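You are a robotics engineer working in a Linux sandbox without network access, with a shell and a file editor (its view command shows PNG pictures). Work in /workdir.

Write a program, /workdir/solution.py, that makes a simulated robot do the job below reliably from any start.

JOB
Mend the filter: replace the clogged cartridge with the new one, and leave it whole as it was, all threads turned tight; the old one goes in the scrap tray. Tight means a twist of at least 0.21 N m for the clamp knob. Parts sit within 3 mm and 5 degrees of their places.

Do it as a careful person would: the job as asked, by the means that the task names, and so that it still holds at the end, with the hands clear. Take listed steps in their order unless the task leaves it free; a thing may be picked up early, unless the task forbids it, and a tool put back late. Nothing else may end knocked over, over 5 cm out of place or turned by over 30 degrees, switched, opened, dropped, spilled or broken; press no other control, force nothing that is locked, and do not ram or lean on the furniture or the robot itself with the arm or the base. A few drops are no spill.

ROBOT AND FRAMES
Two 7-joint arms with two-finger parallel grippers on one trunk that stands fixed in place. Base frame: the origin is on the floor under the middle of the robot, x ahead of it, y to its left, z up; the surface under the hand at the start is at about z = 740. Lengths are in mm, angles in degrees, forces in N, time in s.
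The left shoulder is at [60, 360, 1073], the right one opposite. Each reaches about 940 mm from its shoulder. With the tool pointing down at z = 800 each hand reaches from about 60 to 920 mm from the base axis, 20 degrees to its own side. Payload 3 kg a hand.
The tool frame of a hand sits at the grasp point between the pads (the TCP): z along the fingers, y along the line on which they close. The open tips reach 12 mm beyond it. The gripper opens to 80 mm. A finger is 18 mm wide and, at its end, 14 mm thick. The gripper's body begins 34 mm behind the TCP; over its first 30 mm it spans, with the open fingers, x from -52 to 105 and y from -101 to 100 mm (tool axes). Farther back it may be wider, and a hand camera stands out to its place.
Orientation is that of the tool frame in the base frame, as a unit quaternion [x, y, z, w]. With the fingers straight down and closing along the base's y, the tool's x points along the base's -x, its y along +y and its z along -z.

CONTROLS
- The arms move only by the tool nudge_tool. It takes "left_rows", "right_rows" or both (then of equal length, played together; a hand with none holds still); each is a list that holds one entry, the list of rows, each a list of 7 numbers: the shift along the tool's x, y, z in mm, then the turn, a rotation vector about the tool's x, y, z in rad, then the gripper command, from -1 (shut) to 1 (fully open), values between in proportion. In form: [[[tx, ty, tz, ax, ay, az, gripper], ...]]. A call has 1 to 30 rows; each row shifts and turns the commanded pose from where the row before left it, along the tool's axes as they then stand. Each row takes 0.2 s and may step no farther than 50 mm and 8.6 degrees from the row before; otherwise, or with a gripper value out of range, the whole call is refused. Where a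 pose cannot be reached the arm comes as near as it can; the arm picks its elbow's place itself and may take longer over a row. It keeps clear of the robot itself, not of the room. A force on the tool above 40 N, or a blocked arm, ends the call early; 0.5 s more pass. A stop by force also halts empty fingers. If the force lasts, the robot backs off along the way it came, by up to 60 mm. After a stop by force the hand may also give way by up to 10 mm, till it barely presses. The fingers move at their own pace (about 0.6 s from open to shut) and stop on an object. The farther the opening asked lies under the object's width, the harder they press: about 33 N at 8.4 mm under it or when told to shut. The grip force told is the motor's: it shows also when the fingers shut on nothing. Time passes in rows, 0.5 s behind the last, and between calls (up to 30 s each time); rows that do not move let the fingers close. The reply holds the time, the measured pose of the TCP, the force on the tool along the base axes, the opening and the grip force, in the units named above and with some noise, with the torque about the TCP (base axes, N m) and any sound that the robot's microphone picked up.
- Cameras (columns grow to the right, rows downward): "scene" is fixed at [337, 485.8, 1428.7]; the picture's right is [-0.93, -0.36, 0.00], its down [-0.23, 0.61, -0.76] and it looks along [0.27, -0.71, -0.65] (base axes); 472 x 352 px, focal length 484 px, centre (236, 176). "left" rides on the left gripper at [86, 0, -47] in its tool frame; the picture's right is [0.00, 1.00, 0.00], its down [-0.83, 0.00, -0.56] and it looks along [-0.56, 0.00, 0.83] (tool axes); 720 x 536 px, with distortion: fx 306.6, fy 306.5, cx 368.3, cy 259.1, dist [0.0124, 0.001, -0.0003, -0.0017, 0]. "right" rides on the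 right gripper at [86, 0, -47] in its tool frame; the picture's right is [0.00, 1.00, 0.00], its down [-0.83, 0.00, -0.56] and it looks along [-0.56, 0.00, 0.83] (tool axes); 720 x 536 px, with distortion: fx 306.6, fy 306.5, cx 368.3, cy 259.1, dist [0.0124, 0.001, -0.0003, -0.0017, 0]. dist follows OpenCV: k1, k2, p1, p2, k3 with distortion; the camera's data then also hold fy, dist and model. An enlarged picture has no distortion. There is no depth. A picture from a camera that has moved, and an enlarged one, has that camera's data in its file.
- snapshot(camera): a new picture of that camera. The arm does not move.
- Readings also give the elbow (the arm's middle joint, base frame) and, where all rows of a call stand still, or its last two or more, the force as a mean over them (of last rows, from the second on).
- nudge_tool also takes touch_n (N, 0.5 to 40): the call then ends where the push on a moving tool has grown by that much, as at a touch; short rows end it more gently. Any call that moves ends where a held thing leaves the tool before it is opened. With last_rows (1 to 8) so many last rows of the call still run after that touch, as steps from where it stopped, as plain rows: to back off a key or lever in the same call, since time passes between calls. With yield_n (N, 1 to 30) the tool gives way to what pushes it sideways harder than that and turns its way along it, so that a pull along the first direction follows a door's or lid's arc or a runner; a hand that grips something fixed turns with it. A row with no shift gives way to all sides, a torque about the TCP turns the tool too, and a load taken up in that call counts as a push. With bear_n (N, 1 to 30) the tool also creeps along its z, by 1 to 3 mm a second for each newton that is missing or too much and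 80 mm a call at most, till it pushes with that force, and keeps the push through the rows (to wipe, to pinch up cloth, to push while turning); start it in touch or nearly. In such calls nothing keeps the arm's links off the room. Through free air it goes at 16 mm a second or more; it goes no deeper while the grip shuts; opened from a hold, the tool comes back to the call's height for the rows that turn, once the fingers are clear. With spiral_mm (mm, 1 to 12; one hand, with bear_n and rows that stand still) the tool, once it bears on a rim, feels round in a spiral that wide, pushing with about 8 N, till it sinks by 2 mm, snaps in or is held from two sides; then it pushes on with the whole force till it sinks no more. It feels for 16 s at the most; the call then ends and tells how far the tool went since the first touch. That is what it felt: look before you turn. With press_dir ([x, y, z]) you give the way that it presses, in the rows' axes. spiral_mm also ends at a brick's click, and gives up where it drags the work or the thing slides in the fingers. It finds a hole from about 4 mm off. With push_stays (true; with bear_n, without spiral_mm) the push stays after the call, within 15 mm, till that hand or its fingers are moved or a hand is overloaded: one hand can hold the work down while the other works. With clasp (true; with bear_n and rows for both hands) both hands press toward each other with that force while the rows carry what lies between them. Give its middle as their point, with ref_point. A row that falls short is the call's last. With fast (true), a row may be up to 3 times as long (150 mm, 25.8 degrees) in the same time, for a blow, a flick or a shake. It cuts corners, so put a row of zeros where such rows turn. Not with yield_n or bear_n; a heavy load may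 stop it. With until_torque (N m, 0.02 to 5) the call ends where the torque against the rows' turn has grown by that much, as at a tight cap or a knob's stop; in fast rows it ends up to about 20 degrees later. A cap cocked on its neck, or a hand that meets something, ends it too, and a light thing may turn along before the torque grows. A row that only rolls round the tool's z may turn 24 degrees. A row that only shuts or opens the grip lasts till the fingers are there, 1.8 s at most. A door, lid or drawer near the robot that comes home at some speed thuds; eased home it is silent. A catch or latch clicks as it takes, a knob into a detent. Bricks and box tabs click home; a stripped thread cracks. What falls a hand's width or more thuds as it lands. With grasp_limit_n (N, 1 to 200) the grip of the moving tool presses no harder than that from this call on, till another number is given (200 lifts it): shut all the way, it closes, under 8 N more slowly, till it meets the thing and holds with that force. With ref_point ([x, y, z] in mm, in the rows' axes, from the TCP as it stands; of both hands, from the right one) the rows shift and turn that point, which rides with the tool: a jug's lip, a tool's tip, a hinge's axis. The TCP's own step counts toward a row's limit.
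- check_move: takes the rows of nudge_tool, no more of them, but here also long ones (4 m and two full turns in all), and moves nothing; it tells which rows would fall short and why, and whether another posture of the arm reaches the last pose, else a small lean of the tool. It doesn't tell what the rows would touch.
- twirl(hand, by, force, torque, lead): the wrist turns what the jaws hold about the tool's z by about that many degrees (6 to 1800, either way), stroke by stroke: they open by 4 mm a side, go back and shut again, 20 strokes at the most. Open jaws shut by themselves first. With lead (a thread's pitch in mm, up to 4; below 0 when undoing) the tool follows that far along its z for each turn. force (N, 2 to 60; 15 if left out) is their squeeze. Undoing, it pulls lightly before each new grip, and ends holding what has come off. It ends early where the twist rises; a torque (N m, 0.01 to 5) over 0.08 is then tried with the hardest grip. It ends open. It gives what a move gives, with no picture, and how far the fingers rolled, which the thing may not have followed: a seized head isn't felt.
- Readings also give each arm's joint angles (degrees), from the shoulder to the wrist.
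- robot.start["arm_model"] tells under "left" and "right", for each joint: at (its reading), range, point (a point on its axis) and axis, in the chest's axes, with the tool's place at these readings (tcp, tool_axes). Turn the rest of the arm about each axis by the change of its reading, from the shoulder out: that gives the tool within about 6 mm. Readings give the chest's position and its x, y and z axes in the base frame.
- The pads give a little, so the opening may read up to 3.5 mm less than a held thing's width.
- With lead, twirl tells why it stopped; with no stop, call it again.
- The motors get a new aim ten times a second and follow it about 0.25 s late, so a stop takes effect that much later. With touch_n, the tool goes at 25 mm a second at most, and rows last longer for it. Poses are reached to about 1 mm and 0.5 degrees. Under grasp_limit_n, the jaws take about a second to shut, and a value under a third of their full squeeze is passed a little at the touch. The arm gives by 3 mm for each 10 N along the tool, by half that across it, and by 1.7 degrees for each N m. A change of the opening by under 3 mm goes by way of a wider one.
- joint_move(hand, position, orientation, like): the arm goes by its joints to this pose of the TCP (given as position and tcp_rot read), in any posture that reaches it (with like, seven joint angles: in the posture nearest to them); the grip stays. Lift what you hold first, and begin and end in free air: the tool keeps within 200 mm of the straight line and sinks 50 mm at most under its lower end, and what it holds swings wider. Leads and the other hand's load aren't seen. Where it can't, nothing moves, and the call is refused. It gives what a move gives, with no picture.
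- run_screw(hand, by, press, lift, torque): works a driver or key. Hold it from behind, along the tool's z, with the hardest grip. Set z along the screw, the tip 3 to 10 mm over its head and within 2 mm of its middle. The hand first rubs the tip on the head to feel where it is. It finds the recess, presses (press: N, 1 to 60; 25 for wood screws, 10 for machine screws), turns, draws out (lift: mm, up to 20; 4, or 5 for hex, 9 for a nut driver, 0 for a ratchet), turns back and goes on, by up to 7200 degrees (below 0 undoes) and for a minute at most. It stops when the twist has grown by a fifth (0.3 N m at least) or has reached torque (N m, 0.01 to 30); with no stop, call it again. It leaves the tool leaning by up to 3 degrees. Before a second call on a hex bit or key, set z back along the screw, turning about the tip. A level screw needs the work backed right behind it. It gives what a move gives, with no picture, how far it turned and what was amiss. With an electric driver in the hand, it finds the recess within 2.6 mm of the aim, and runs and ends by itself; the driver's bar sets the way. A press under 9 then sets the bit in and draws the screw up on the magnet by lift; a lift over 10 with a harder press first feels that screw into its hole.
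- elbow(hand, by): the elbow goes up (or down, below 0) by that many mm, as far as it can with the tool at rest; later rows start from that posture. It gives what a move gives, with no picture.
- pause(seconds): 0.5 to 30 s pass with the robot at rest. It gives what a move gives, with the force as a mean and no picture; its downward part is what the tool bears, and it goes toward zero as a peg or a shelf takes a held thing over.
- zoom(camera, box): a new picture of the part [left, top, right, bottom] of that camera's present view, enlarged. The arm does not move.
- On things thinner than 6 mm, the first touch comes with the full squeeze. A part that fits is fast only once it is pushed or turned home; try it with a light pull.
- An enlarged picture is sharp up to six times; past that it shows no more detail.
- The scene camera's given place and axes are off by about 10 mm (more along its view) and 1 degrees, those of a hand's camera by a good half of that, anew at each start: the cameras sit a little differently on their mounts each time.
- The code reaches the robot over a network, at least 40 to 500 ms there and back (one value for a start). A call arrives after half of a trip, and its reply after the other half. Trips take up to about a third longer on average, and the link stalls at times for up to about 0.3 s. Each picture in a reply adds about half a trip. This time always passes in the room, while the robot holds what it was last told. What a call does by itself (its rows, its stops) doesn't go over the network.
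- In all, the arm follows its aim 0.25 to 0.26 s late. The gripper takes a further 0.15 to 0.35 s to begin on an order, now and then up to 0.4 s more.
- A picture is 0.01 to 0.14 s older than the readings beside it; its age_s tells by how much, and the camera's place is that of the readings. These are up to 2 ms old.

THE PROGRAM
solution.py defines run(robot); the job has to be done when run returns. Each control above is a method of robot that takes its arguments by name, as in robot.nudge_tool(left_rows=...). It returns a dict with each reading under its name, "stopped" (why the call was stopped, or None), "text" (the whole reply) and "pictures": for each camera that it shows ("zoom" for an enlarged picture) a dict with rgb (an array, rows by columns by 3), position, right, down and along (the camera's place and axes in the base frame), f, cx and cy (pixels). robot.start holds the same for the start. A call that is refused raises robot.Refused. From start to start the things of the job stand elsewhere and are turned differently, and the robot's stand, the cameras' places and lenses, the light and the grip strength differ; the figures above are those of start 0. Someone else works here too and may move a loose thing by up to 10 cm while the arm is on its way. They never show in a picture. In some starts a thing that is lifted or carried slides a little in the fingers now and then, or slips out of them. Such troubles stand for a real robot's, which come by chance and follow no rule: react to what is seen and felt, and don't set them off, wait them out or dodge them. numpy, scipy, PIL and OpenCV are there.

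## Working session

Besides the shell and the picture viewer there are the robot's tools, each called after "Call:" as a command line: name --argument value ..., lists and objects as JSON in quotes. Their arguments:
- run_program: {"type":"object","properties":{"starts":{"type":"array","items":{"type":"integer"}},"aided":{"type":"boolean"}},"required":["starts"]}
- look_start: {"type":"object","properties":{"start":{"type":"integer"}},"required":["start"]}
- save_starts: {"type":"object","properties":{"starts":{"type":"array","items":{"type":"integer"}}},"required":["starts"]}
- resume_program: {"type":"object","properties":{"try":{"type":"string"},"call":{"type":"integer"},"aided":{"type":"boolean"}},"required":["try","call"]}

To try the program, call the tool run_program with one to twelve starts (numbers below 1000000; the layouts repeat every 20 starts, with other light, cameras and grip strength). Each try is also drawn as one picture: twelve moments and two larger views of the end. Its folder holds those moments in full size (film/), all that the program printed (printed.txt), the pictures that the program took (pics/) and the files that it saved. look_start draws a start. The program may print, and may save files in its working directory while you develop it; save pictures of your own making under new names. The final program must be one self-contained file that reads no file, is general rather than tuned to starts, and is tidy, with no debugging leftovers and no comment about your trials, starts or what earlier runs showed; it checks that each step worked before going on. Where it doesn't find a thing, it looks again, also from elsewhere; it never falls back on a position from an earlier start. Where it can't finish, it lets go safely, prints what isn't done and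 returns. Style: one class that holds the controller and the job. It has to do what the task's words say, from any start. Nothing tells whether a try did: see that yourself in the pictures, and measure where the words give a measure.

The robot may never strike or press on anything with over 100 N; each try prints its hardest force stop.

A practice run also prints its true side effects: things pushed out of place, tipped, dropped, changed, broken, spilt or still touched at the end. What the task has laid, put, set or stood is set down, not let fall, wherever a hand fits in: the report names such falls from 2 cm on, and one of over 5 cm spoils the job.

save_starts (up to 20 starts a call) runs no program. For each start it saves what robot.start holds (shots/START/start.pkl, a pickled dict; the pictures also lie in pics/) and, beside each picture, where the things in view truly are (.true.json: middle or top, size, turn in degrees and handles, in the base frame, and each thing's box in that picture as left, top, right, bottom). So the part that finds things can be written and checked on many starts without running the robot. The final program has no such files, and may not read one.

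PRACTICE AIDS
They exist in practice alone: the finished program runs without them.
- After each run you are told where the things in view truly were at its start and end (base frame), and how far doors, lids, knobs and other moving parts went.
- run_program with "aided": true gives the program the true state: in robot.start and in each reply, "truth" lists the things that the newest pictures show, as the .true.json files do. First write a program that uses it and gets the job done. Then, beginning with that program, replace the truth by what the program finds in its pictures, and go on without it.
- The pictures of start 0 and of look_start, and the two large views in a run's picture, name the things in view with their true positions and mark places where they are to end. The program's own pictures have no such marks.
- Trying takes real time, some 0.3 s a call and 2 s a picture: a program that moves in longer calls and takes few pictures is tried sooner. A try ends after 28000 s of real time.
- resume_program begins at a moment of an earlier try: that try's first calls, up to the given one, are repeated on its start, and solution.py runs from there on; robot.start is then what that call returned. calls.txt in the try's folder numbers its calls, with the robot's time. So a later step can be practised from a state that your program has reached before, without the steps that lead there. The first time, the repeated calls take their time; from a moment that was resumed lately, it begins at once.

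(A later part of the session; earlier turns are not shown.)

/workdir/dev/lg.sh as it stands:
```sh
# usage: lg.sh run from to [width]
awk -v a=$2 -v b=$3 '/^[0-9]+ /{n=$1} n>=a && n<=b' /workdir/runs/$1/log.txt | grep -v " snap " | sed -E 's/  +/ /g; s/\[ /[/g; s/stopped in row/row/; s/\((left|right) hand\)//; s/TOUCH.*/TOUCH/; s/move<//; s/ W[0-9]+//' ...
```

Call:
run_program --starts '[120,131,133,134,137,139,126,121,122,125,123,124]' --aided true

```text
start 120: the program ran to its end; ended at 1173 s after 473 calls; force stops 0; side effects: none; picture: runs/022_start120/film.png
truly, at the start (base frame, mm): filter base middle [636.0, -99.0, 817.0], turned -97.0 degrees; new cartridge middle [590.0, 101.0, 770.0], turned 17.0 degrees; filter hood middle [636.0, -99.0, 839.0], turned -97.0 degrees; clamp knob middle [636.0, -99.0, 897.0], turned -97.0 degrees; scrap top [565.0, -255.0, 744.0], turned -90.0 degrees; dropping funnel middle [552.0, -500.0, 846.0], turned -90.0 degrees; yellow thermometer middle [630.0, -500.0, 861.0], turned -90.0 degrees; scrap tray middle [565.0, -255.0, 754.0], turned -90.0 degrees; leaflet middle [840.0, -16.0, 873.0], turned -88.0 degrees; bulb condenser middle [716.0, -500.0, 850.0], turned -90.0 degrees
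truly, at the end (base frame, mm): filter base middle [636.0, -98.0, 817.0], turned -98.0 degrees; filter hood middle [636.0, -98.0, 839.0], turned -98.0 degrees; clamp knob middle [636.0, -98.0, 897.0], turned -28.0 degrees; clogged cartridge middle [563.0, -255.0, 774.0], turned -95.0 degrees; scrap top [565.0, -255.0, 744.0], turned -90.0 degrees; dropping funnel middle [552.0, -500.0, 846.0], turned -90.0 degrees; yellow thermometer middle [630.0, -500.0, 861.0], turned -90.0 degrees; bulb condenser middle [716.0, -500.0, 850.0], turned -90.0 degrees
mishap: remove knob 34 the right hand was stopped: stopped in row 7 (right hand): the held th
mishap: remove knob 56 the new isn't between the fingers
mishap: remove knob 81 the left hand can't reach
mishap: mount plate 294 injected drop
The filter is mended.

start 131: the program ran to its end; ended at 1056 s after 455 calls; force stops 0; side effects: none; picture: runs/022_start131/film.png
truly, at the start (base frame, mm): filter base middle [626.0, 21.0, 817.0], turned -166.0 degrees; new cartridge middle [593.0, 123.0, 770.0], turned -25.0 degrees; filter hood middle [626.0, 21.0, 839.0], turned -166.0 degrees; clamp knob middle [626.0, 21.0, 897.0], turned -166.0 degrees; scrap top [565.0, -155.0, 744.0], turned -90.0 degrees; yellow thermometer middle [630.0, -400.0, 861.0], turned -90.0 degrees; dropping funnel middle [552.0, -400.0, 846.0], turned -90.0 degrees; bulb condenser middle [716.0, -400.0, 850.0], turned -90.0 degrees; scrap tray middle [565.0, -155.0, 754.0], turned -90.0 degrees; glassware holder middle [630.0, -400.0, 782.0], turned -90.0 degrees; leaflet middle [842.0, -29.0, 873.0], turned -99.0 degrees
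truly, at the end (base frame, mm): filter base middle [626.0, 22.0, 817.0], turned -167.0 degrees; filter hood middle [625.0, 22.0, 839.0], turned 129.0 degrees; clamp knob middle [626.0, 22.0, 897.0], turned 39.0 degrees; clogged cartridge middle [565.0, -155.0, 774.0], turned -162.0 degrees; scrap top [565.0, -155.0, 744.0], turned -90.0 degrees; dropping funnel middle [552.0, -400.0, 846.0], turned -90.0 degrees; yellow thermometer middle [630.0, -400.0, 861.0], turned -90.0 degrees; bulb condenser middle [716.0, -400.0, 850.0], turned -90.0 degrees
mishap: remove hood 139 injected drop
mishap: mount knob 298 injected drop
The filter is mended.

start 133: the program ran to its end; ended at 1129 s after 459 calls; force stops 0; side effects: none; picture: runs/022_start133/film.png
truly, at the start (base frame, mm): filter base middle [554.0, -66.0, 817.0], turned -143.0 degrees; new cartridge middle [590.0, 99.0, 770.0], turned 171.0 degrees; filter hood middle [554.0, -66.0, 839.0], turned -143.0 degrees; clamp knob middle [554.0, -66.0, 897.0], turned -143.0 degrees; scrap top [515.0, -205.0, 744.0], turned -90.0 degrees; yellow thermometer middle [580.0, -450.0, 861.0], turned -90.0 degrees; dropping funnel middle [502.0, -450.0, 846.0], turned -90.0 degrees; bulb condenser middle [666.0, -450.0, 850.0], turned -90.0 degrees; glassware holder middle [580.0, -450.0, 782.0], turned -90.0 degrees; leaflet middle [744.0, -35.0, 873.0], turned -94.0 degrees; scrap tray middle [515.0, -205.0, 754.0], turned -90.0 degrees
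truly, at the end (base frame, mm): filter base middle [554.0, -66.0, 817.0], turned -144.0 degrees; filter hood middle [554.0, -67.0, 839.0], turned -145.0 degrees; clamp knob middle [554.0, -66.0, 897.0], turned 62.0 degrees; clogged cartridge middle [515.0, -207.0, 774.0], turned -141.0 degrees; scrap top [515.0, -205.0, 744.0], turned -90.0 degrees; dropping funnel middle [502.0, -450.0, 846.0], turned -90.0 degrees; yellow thermometer middle [581.0, -449.0, 861.0], turned -90.0 degrees; bulb condenser middle [666.0, -450.0, 850.0], turned -90.0 degrees; glassware holder middle [580.0, -450.0, 782.0], turned -90.0 degrees
mishap: remove knob 120 injected drop
mishap: scrap 190 the right hand was stopped: stopped in row 12 (right hand): the arm wa
The filter is mended.

start 134: the program ran to its end; ended at 928 s after 398 calls; force stops 0; side effects: none; picture: runs/022_start134/film.png
truly, at the start (base frame, mm): filter base middle [621.0, 43.0, 817.0], turned -144.0 degrees; new cartridge middle [630.0, 151.0, 770.0], turned 3.0 degrees; filter hood middle [621.0, 43.0, 839.0], turned -144.0 degrees; clamp knob middle [621.0, 43.0, 897.0], turned -144.0 degrees; scrap top [515.0, -105.0, 744.0], turned -90.0 degrees; yellow thermometer middle [580.0, -350.0, 861.0], turned -90.0 degrees; dropping funnel middle [502.0, -350.0, 846.0], turned -90.0 degrees; bulb condenser middle [666.0, -350.0, 850.0], turned -90.0 degrees; scrap tray middle [515.0, -105.0, 754.0], turned -90.0 degrees; glassware holder middle [580.0, -350.0, 782.0], turned -90.0 degrees; leaflet middle [808.0, 89.0, 873.0], turned -88.0 degrees
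truly, at the end (base frame, mm): filter base middle [620.0, 43.0, 817.0], turned -144.0 degrees; filter hood middle [619.0, 44.0, 839.0], turned -143.0 degrees; clamp knob middle [620.0, 43.0, 897.0], turned 171.0 degrees; clogged cartridge middle [515.0, -104.0, 774.0], turned -149.0 degrees; scrap top [515.0, -105.0, 744.0], turned -90.0 degrees; dropping funnel middle [502.0, -350.0, 846.0], turned -90.0 degrees; yellow thermometer middle [580.0, -350.0, 861.0], turned -90.0 degrees; bulb condenser middle [666.0, -350.0, 850.0], turned -90.0 degrees; glassware holder middle [580.0, -350.0, 782.0], turned -90.0 degrees
mishap: remove plate 158 injected drop
mishap: mount hood 251 something is in the right hand's way
The filter is mended.

start 137: the program ran to its end; ended at 1063 s after 417 calls; force stops 0; side effects: none; picture: runs/022_start137/film.png
truly, at the start (base frame, mm): filter base middle [642.0, 130.0, 817.0], turned -78.0 degrees; new cartridge middle [523.0, 196.0, 770.0], turned -105.0 degrees; filter hood middle [642.0, 130.0, 839.0], turned -78.0 degrees; clamp knob middle [642.0, 130.0, 897.0], turned -78.0 degrees; scrap top [565.0, -105.0, 744.0], turned -90.0 degrees; yellow thermometer middle [630.0, -350.0, 861.0], turned -90.0 degrees; bulb condenser middle [716.0, -350.0, 850.0], turned -90.0 degrees; dropping funnel middle [552.0, -350.0, 846.0], turned -90.0 degrees; glassware holder middle [630.0, -350.0, 782.0], turned -90.0 degrees; scrap tray middle [565.0, -105.0, 754.0], turned -90.0 degrees
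truly, at the end (base frame, mm): filter base middle [643.0, 132.0, 817.0], turned -77.0 degrees; filter hood middle [643.0, 132.0, 839.0], turned -47.0 degrees; clamp knob middle [643.0, 132.0, 897.0], turned 2.0 degrees; clogged cartridge middle [565.0, -105.0, 774.0], turned -77.0 degrees; scrap top [565.0, -105.0, 744.0], turned -90.0 degrees; dropping funnel middle [552.0, -350.0, 846.0], turned -90.0 degrees; yellow thermometer middle [630.0, -350.0, 861.0], turned -90.0 degrees; bulb condenser middle [716.0, -350.0, 850.0], turned -90.0 degrees
mishap: mount knob 253 injected drop
The filter is mended.

start 139: the program ran to its end; ended at 960 s after 360 calls; force stops 0; side effects: none; picture: runs/022_start139/film.png
truly, at the start (base frame, mm): filter base middle [540.0, 46.0, 817.0], turned -108.0 degrees; new cartridge middle [649.0, 157.0, 770.0], turned 90.0 degrees; filter hood middle [540.0, 46.0, 839.0], turned -108.0 degrees; clamp knob middle [540.0, 46.0, 897.0], turned -108.0 degrees; scrap top [567.0, -124.0, 744.0], turned 129.0 degrees; leaflet middle [823.0, -176.0, 873.0], turned -88.0 degrees; yellow thermometer middle [580.0, -550.0, 861.0], turned -90.0 degrees; scrap tray middle [567.0, -124.0, 754.0], turned 129.0 degrees; dropping funnel middle [502.0, -550.0, 846.0], turned -90.0 degrees; bulb condenser middle [666.0, -550.0, 850.0], turned -90.0 degrees
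truly, at the end (base frame, mm): filter base middle [539.0, 49.0, 817.0], turned -107.0 degrees; new cartridge middle [539.0, 49.0, 825.0], turned 99.0 degrees; pressure plate middle [539.0, 49.0, 866.0], turned -108.0 degrees; filter hood middle [603.0, 61.0, 769.0], turned -171.0 degrees; clamp knob middle [470.0, -41.0, 754.0], turned 35.0 degrees; clogged cartridge middle [569.0, -123.0, 774.0], turned -103.0 degrees; scrap top [567.0, -124.0, 744.0], turned 129.0 degrees; scrap tray middle [567.0, -124.0, 754.0], turned 129.0 degrees; leaflet middle [824.0, -176.0, 873.0], turned -88.0 degrees
mishap: remove knob 96 injected drop
mishap: mount hood 234 the left hand was stopped: stopped in row 8 (left hand): the held thin
mishap: mount hood 254 something is in the left hand's way
mishap: mount hood 294 something is in the right hand's way
mishap: mount hood 303 something is in the left hand's way
mishap: mount hood 312 something is in the right hand's way
mishap: mount hood 321 something is in the left hand's way
mishap: mount hood 330 something is in the right hand's way
mishap: mount hood 339 something is in the left hand's way
mishap: mount hood 348 something is in the left hand's way
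mishap: mount hood 358 something is in the right hand's way
Gave up: something is in the right hand's way. Not done: putting back the hood, putting back the knob, tightening the knob.

start 126: the program ran to its end; ended at 1359 s after 579 calls; force stops 0; side effects: none; picture: runs/022_start126/film.png
truly, at the start (base frame, mm): filter base middle [606.0, 56.0, 817.0], turned -103.0 degrees; new cartridge middle [712.0, 105.0, 770.0], turned -153.0 degrees; filter hood middle [606.0, 56.0, 839.0], turned -103.0 degrees; clamp knob middle [606.0, 56.0, 897.0], turned -103.0 degrees; scrap top [615.0, -155.0, 744.0], turned -90.0 degrees; dropping funnel middle [602.0, -400.0, 846.0], turned -90.0 degrees; yellow thermometer middle [680.0, -400.0, 861.0], turned -90.0 degrees; bulb condenser middle [766.0, -400.0, 850.0], turned -90.0 degrees; scrap tray middle [615.0, -155.0, 754.0], turned -90.0 degrees
truly, at the end (base frame, mm): filter base middle [608.0, 72.0, 817.0], turned -102.0 degrees; filter hood middle [608.0, 72.0, 839.0], turned -116.0 degrees; clamp knob middle [608.0, 72.0, 897.0], turned 77.0 degrees; clogged cartridge middle [615.0, -155.0, 774.0], turned -100.0 degrees; scrap top [615.0, -155.0, 744.0], turned -90.0 degrees; dropping funnel middle [602.0, -400.0, 846.0], turned -90.0 degrees; yellow thermometer middle [680.0, -400.0, 861.0], turned -90.0 degrees
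mishap: mount new 171 injected drop
mishap: mount new 194 the left hand was stopped: stopped in row 13 (left hand): the held thi
mishap: mount plate 265 the plate isn't between the fingers
mishap: mount plate 284 injected drop
mishap: mount plate 335 the right hand was stopped: stopped in row 12 (right hand): the arm wa
mishap: mount plate 345 something is in the right hand's way
mishap: mount plate 356 the right hand missed the plate
mishap: mount plate 363 the plate isn't where it was
mishap: mount plate 385 the right hand was stopped: stopped in row 4 (right hand): the held th
The filter is mended.

start 121: the program ran to its end; ended at 976 s after 402 calls; force stops 0; side effects: none; picture: runs/022_start121/film.png
truly, at the start (base frame, mm): filter base middle [556.0, 2.0, 817.0], turned -141.0 degrees; new cartridge middle [651.0, 118.0, 770.0], turned 84.0 degrees; filter hood middle [556.0, 2.0, 839.0], turned -141.0 degrees; clamp knob middle [556.0, 2.0, 897.0], turned -141.0 degrees; scrap top [565.0, -205.0, 744.0], turned -90.0 degrees; yellow thermometer middle [630.0, -450.0, 861.0], turned -90.0 degrees; dropping funnel middle [552.0, -450.0, 846.0], turned -90.0 degrees; bulb condenser middle [716.0, -450.0, 850.0], turned -90.0 degrees; scrap tray middle [565.0, -205.0, 754.0], turned -90.0 degrees; glassware holder middle [630.0, -450.0, 782.0], turned -90.0 degrees; leaflet middle [868.0, 137.0, 873.0], turned -91.0 degrees
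truly, at the end (base frame, mm): filter base middle [556.0, 0.0, 817.0], turned -137.0 degrees; filter hood middle [556.0, 0.0, 839.0], turned -175.0 degrees; clamp knob middle [556.0, 0.0, 897.0], turned 163.0 degrees; clogged cartridge middle [566.0, -208.0, 774.0], turned -138.0 degrees; scrap top [564.0, -207.0, 744.0], turned -91.0 degrees; dropping funnel middle [552.0, -450.0, 846.0], turned -90.0 degrees; yellow thermometer middle [630.0, -450.0, 861.0], turned -90.0 degrees; bulb condenser middle [716.0, -450.0, 850.0], turned -90.0 degrees
mishap: remove knob 97 injected drop
mishap: remove plate 149 injected drop
mishap: mount hood 229 the hood isn't between the fingers
The filter is mended.

start 122: the program ran to its end; ended at 1235 s after 445 calls; force stops 0; side effects: none; picture: runs/022_start122/film.png
truly, at the start (base frame, mm): filter base middle [584.0, 180.0, 817.0], turned -109.0 degrees; new cartridge middle [609.0, 36.0, 770.0], turned -79.0 degrees; filter hood middle [584.0, 180.0, 839.0], turned -109.0 degrees; clamp knob middle [584.0, 180.0, 897.0], turned -109.0 degrees; scrap top [565.0, -155.0, 744.0], turned -90.0 degrees; leaflet middle [787.0, -52.0, 873.0], turned -83.0 degrees; yellow thermometer middle [630.0, -400.0, 861.0], turned -90.0 degrees; bulb condenser middle [716.0, -400.0, 850.0], turned -90.0 degrees; dropping funnel middle [552.0, -400.0, 846.0], turned -90.0 degrees; scrap tray middle [565.0, -155.0, 754.0], turned -90.0 degrees
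truly, at the end (base frame, mm): filter base middle [582.0, 178.0, 817.0], turned -117.0 degrees; filter hood middle [583.0, 177.0, 839.0], turned -120.0 degrees; clamp knob middle [582.0, 178.0, 897.0], turned 27.0 degrees; clogged cartridge middle [566.0, -153.0, 774.0], turned -104.0 degrees; scrap top [565.0, -155.0, 744.0], turned -90.0 degrees; dropping funnel middle [552.0, -400.0, 846.0], turned -90.0 degrees; yellow thermometer middle [630.0, -400.0, 861.0], turned -90.0 degrees; bulb condenser middle [716.0, -400.0, 850.0], turned -90.0 degrees
mishap: mount new 180 injected drop
The filter is mended.

start 125: the program ran to its end; ended at 1062 s after 420 calls; force stops 0; side effects: none; picture: runs/022_start125/film.png
truly, at the start (base frame, mm): filter base middle [484.0, -109.0, 817.0], turned -55.0 degrees; new cartridge middle [618.0, -106.0, 770.0], turned 74.0 degrees; filter hood middle [484.0, -109.0, 839.0], turned -55.0 degrees; clamp knob middle [484.0, -109.0, 897.0], turned -55.0 degrees; scrap top [515.0, -255.0, 744.0], turned -90.0 degrees; yellow thermometer middle [580.0, -500.0, 861.0], turned -90.0 degrees; dropping funnel middle [502.0, -500.0, 846.0], turned -90.0 degrees; bulb condenser middle [666.0, -500.0, 850.0], turned -90.0 degrees; glassware holder middle [580.0, -500.0, 782.0], turned -90.0 degrees; leaflet middle [831.0, -107.0, 873.0], turned -91.0 degrees
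truly, at the end (base frame, mm): filter base middle [481.0, -110.0, 817.0], turned -58.0 degrees; filter hood middle [482.0, -110.0, 839.0], turned -59.0 degrees; clamp knob middle [481.0, -110.0, 897.0], turned -170.0 degrees; clogged cartridge middle [515.0, -255.0, 774.0], turned -57.0 degrees; scrap top [515.0, -255.0, 744.0], turned -90.0 degrees; dropping funnel middle [502.0, -500.0, 846.0], turned -90.0 degrees; yellow thermometer middle [580.0, -500.0, 861.0], turned -90.0 degrees; bulb condenser middle [666.0, -500.0, 850.0], turned -90.0 degrees; hose plug middle [350.0, 500.0, 747.0], turned -180.0 degrees; hose plug middle [305.0, 465.0, 747.0], turned -180.0 degrees; hose plug middle [395.0, 545.0, 747.0], turned -180.0 degrees; scrap tray middle [515.0, -255.0, 754.0], turned -90.0 degrees; glassware holder middle [580.0, -500.0, 782.0], turned -90.0 degrees
mishap: mount knob 235 injected drop
The filter is mended.

start 123: the program ran to its end; ended at 1337 s after 584 calls; force stops 0; side effects: none; picture: runs/022_start123/film.png
truly, at the start (base frame, mm): filter base middle [609.0, 15.0, 817.0], turned -82.0 degrees; new cartridge middle [654.0, 275.0, 770.0], turned 87.0 degrees; filter hood middle [609.0, 15.0, 839.0], turned -82.0 degrees; clamp knob middle [609.0, 15.0, 897.0], turned -82.0 degrees; scrap top [515.0, -155.0, 744.0], turned -90.0 degrees; yellow thermometer middle [580.0, -400.0, 861.0], turned -90.0 degrees; dropping funnel middle [502.0, -400.0, 846.0], turned -90.0 degrees; bulb condenser middle [666.0, -400.0, 850.0], turned -90.0 degrees; scrap tray middle [515.0, -155.0, 754.0], turned -90.0 degrees; glassware holder middle [580.0, -400.0, 782.0], turned -90.0 degrees; leaflet middle [806.0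, 92.0, 873.0], turned -93.0 degrees
truly, at the end (base frame, mm): filter base middle [610.0, 15.0, 817.0], turned -82.0 degrees; filter hood middle [611.0, 14.0, 839.0], turned -15.0 degrees; clamp knob middle [610.0, 15.0, 897.0], turned 102.0 degrees; clogged cartridge middle [513.0, -156.0, 774.0], turned -91.0 degrees; scrap top [515.0, -155.0, 744.0], turned -90.0 degrees; dropping funnel middle [502.0, -400.0, 846.0], turned -90.0 degrees; yellow thermometer middle [580.0, -400.0, 861.0], turned -90.0 degrees; bulb condenser middle [665.0, -400.0, 850.0], turned -90.0 degrees; glassware holder middle [580.0, -400.0, 782.0], turned -90.0 degrees
mishap: mount new 165 the left hand was stopped: stopped in row 12 (left hand): the held thi
mishap: mount hood 291 injected drop
The filter is mended.

start 124: the program ran to its end; ended at 905 s after 381 calls; force stops 0; side effects: none; picture: runs/022_start124/film.png
truly, at the start (base frame, mm): filter base middle [597.0, -64.0, 817.0], turned -129.0 degrees; new cartridge middle [719.0, -98.0, 770.0], turned -161.0 degrees; filter hood middle [597.0, -64.0, 839.0], turned -129.0 degrees; clamp knob middle [597.0, -64.0, 897.0], turned -129.0 degrees; scrap top [565.0, -255.0, 744.0], turned -90.0 degrees; dropping funnel middle [552.0, -500.0, 846.0], turned -90.0 degrees; yellow thermometer middle [630.0, -500.0, 861.0], turned -90.0 degrees; bulb condenser middle [716.0, -500.0, 850.0], turned -90.0 degrees; scrap tray middle [565.0, -255.0, 754.0], turned -90.0 degrees; glassware holder middle [630.0, -500.0, 782.0], turned -90.0 degrees; leaflet middle [885.0, -39.0, 873.0], turned -87.0 degrees
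truly, at the end (base frame, mm): filter base middle [596.0, -63.0, 817.0], turned -129.0 degrees; filter hood middle [596.0, -64.0, 839.0], turned -129.0 degrees; clamp knob middle [596.0, -63.0, 897.0], turned -28.0 degrees; clogged cartridge middle [567.0, -256.0, 774.0], turned -131.0 degrees; scrap top [565.0, -255.0, 744.0], turned -90.0 degrees; dropping funnel middle [552.0, -500.0, 846.0], turned -90.0 degrees; yellow thermometer middle [630.0, -500.0, 861.0], turned -90.0 degrees; bulb condenser middle [716.0, -500.0, 850.0], turned -90.0 degrees; scrap tray middle [565.0, -255.0, 754.0], turned -90.0 degrees
mishap: mount knob 229 injected drop
The filter is mended.
```

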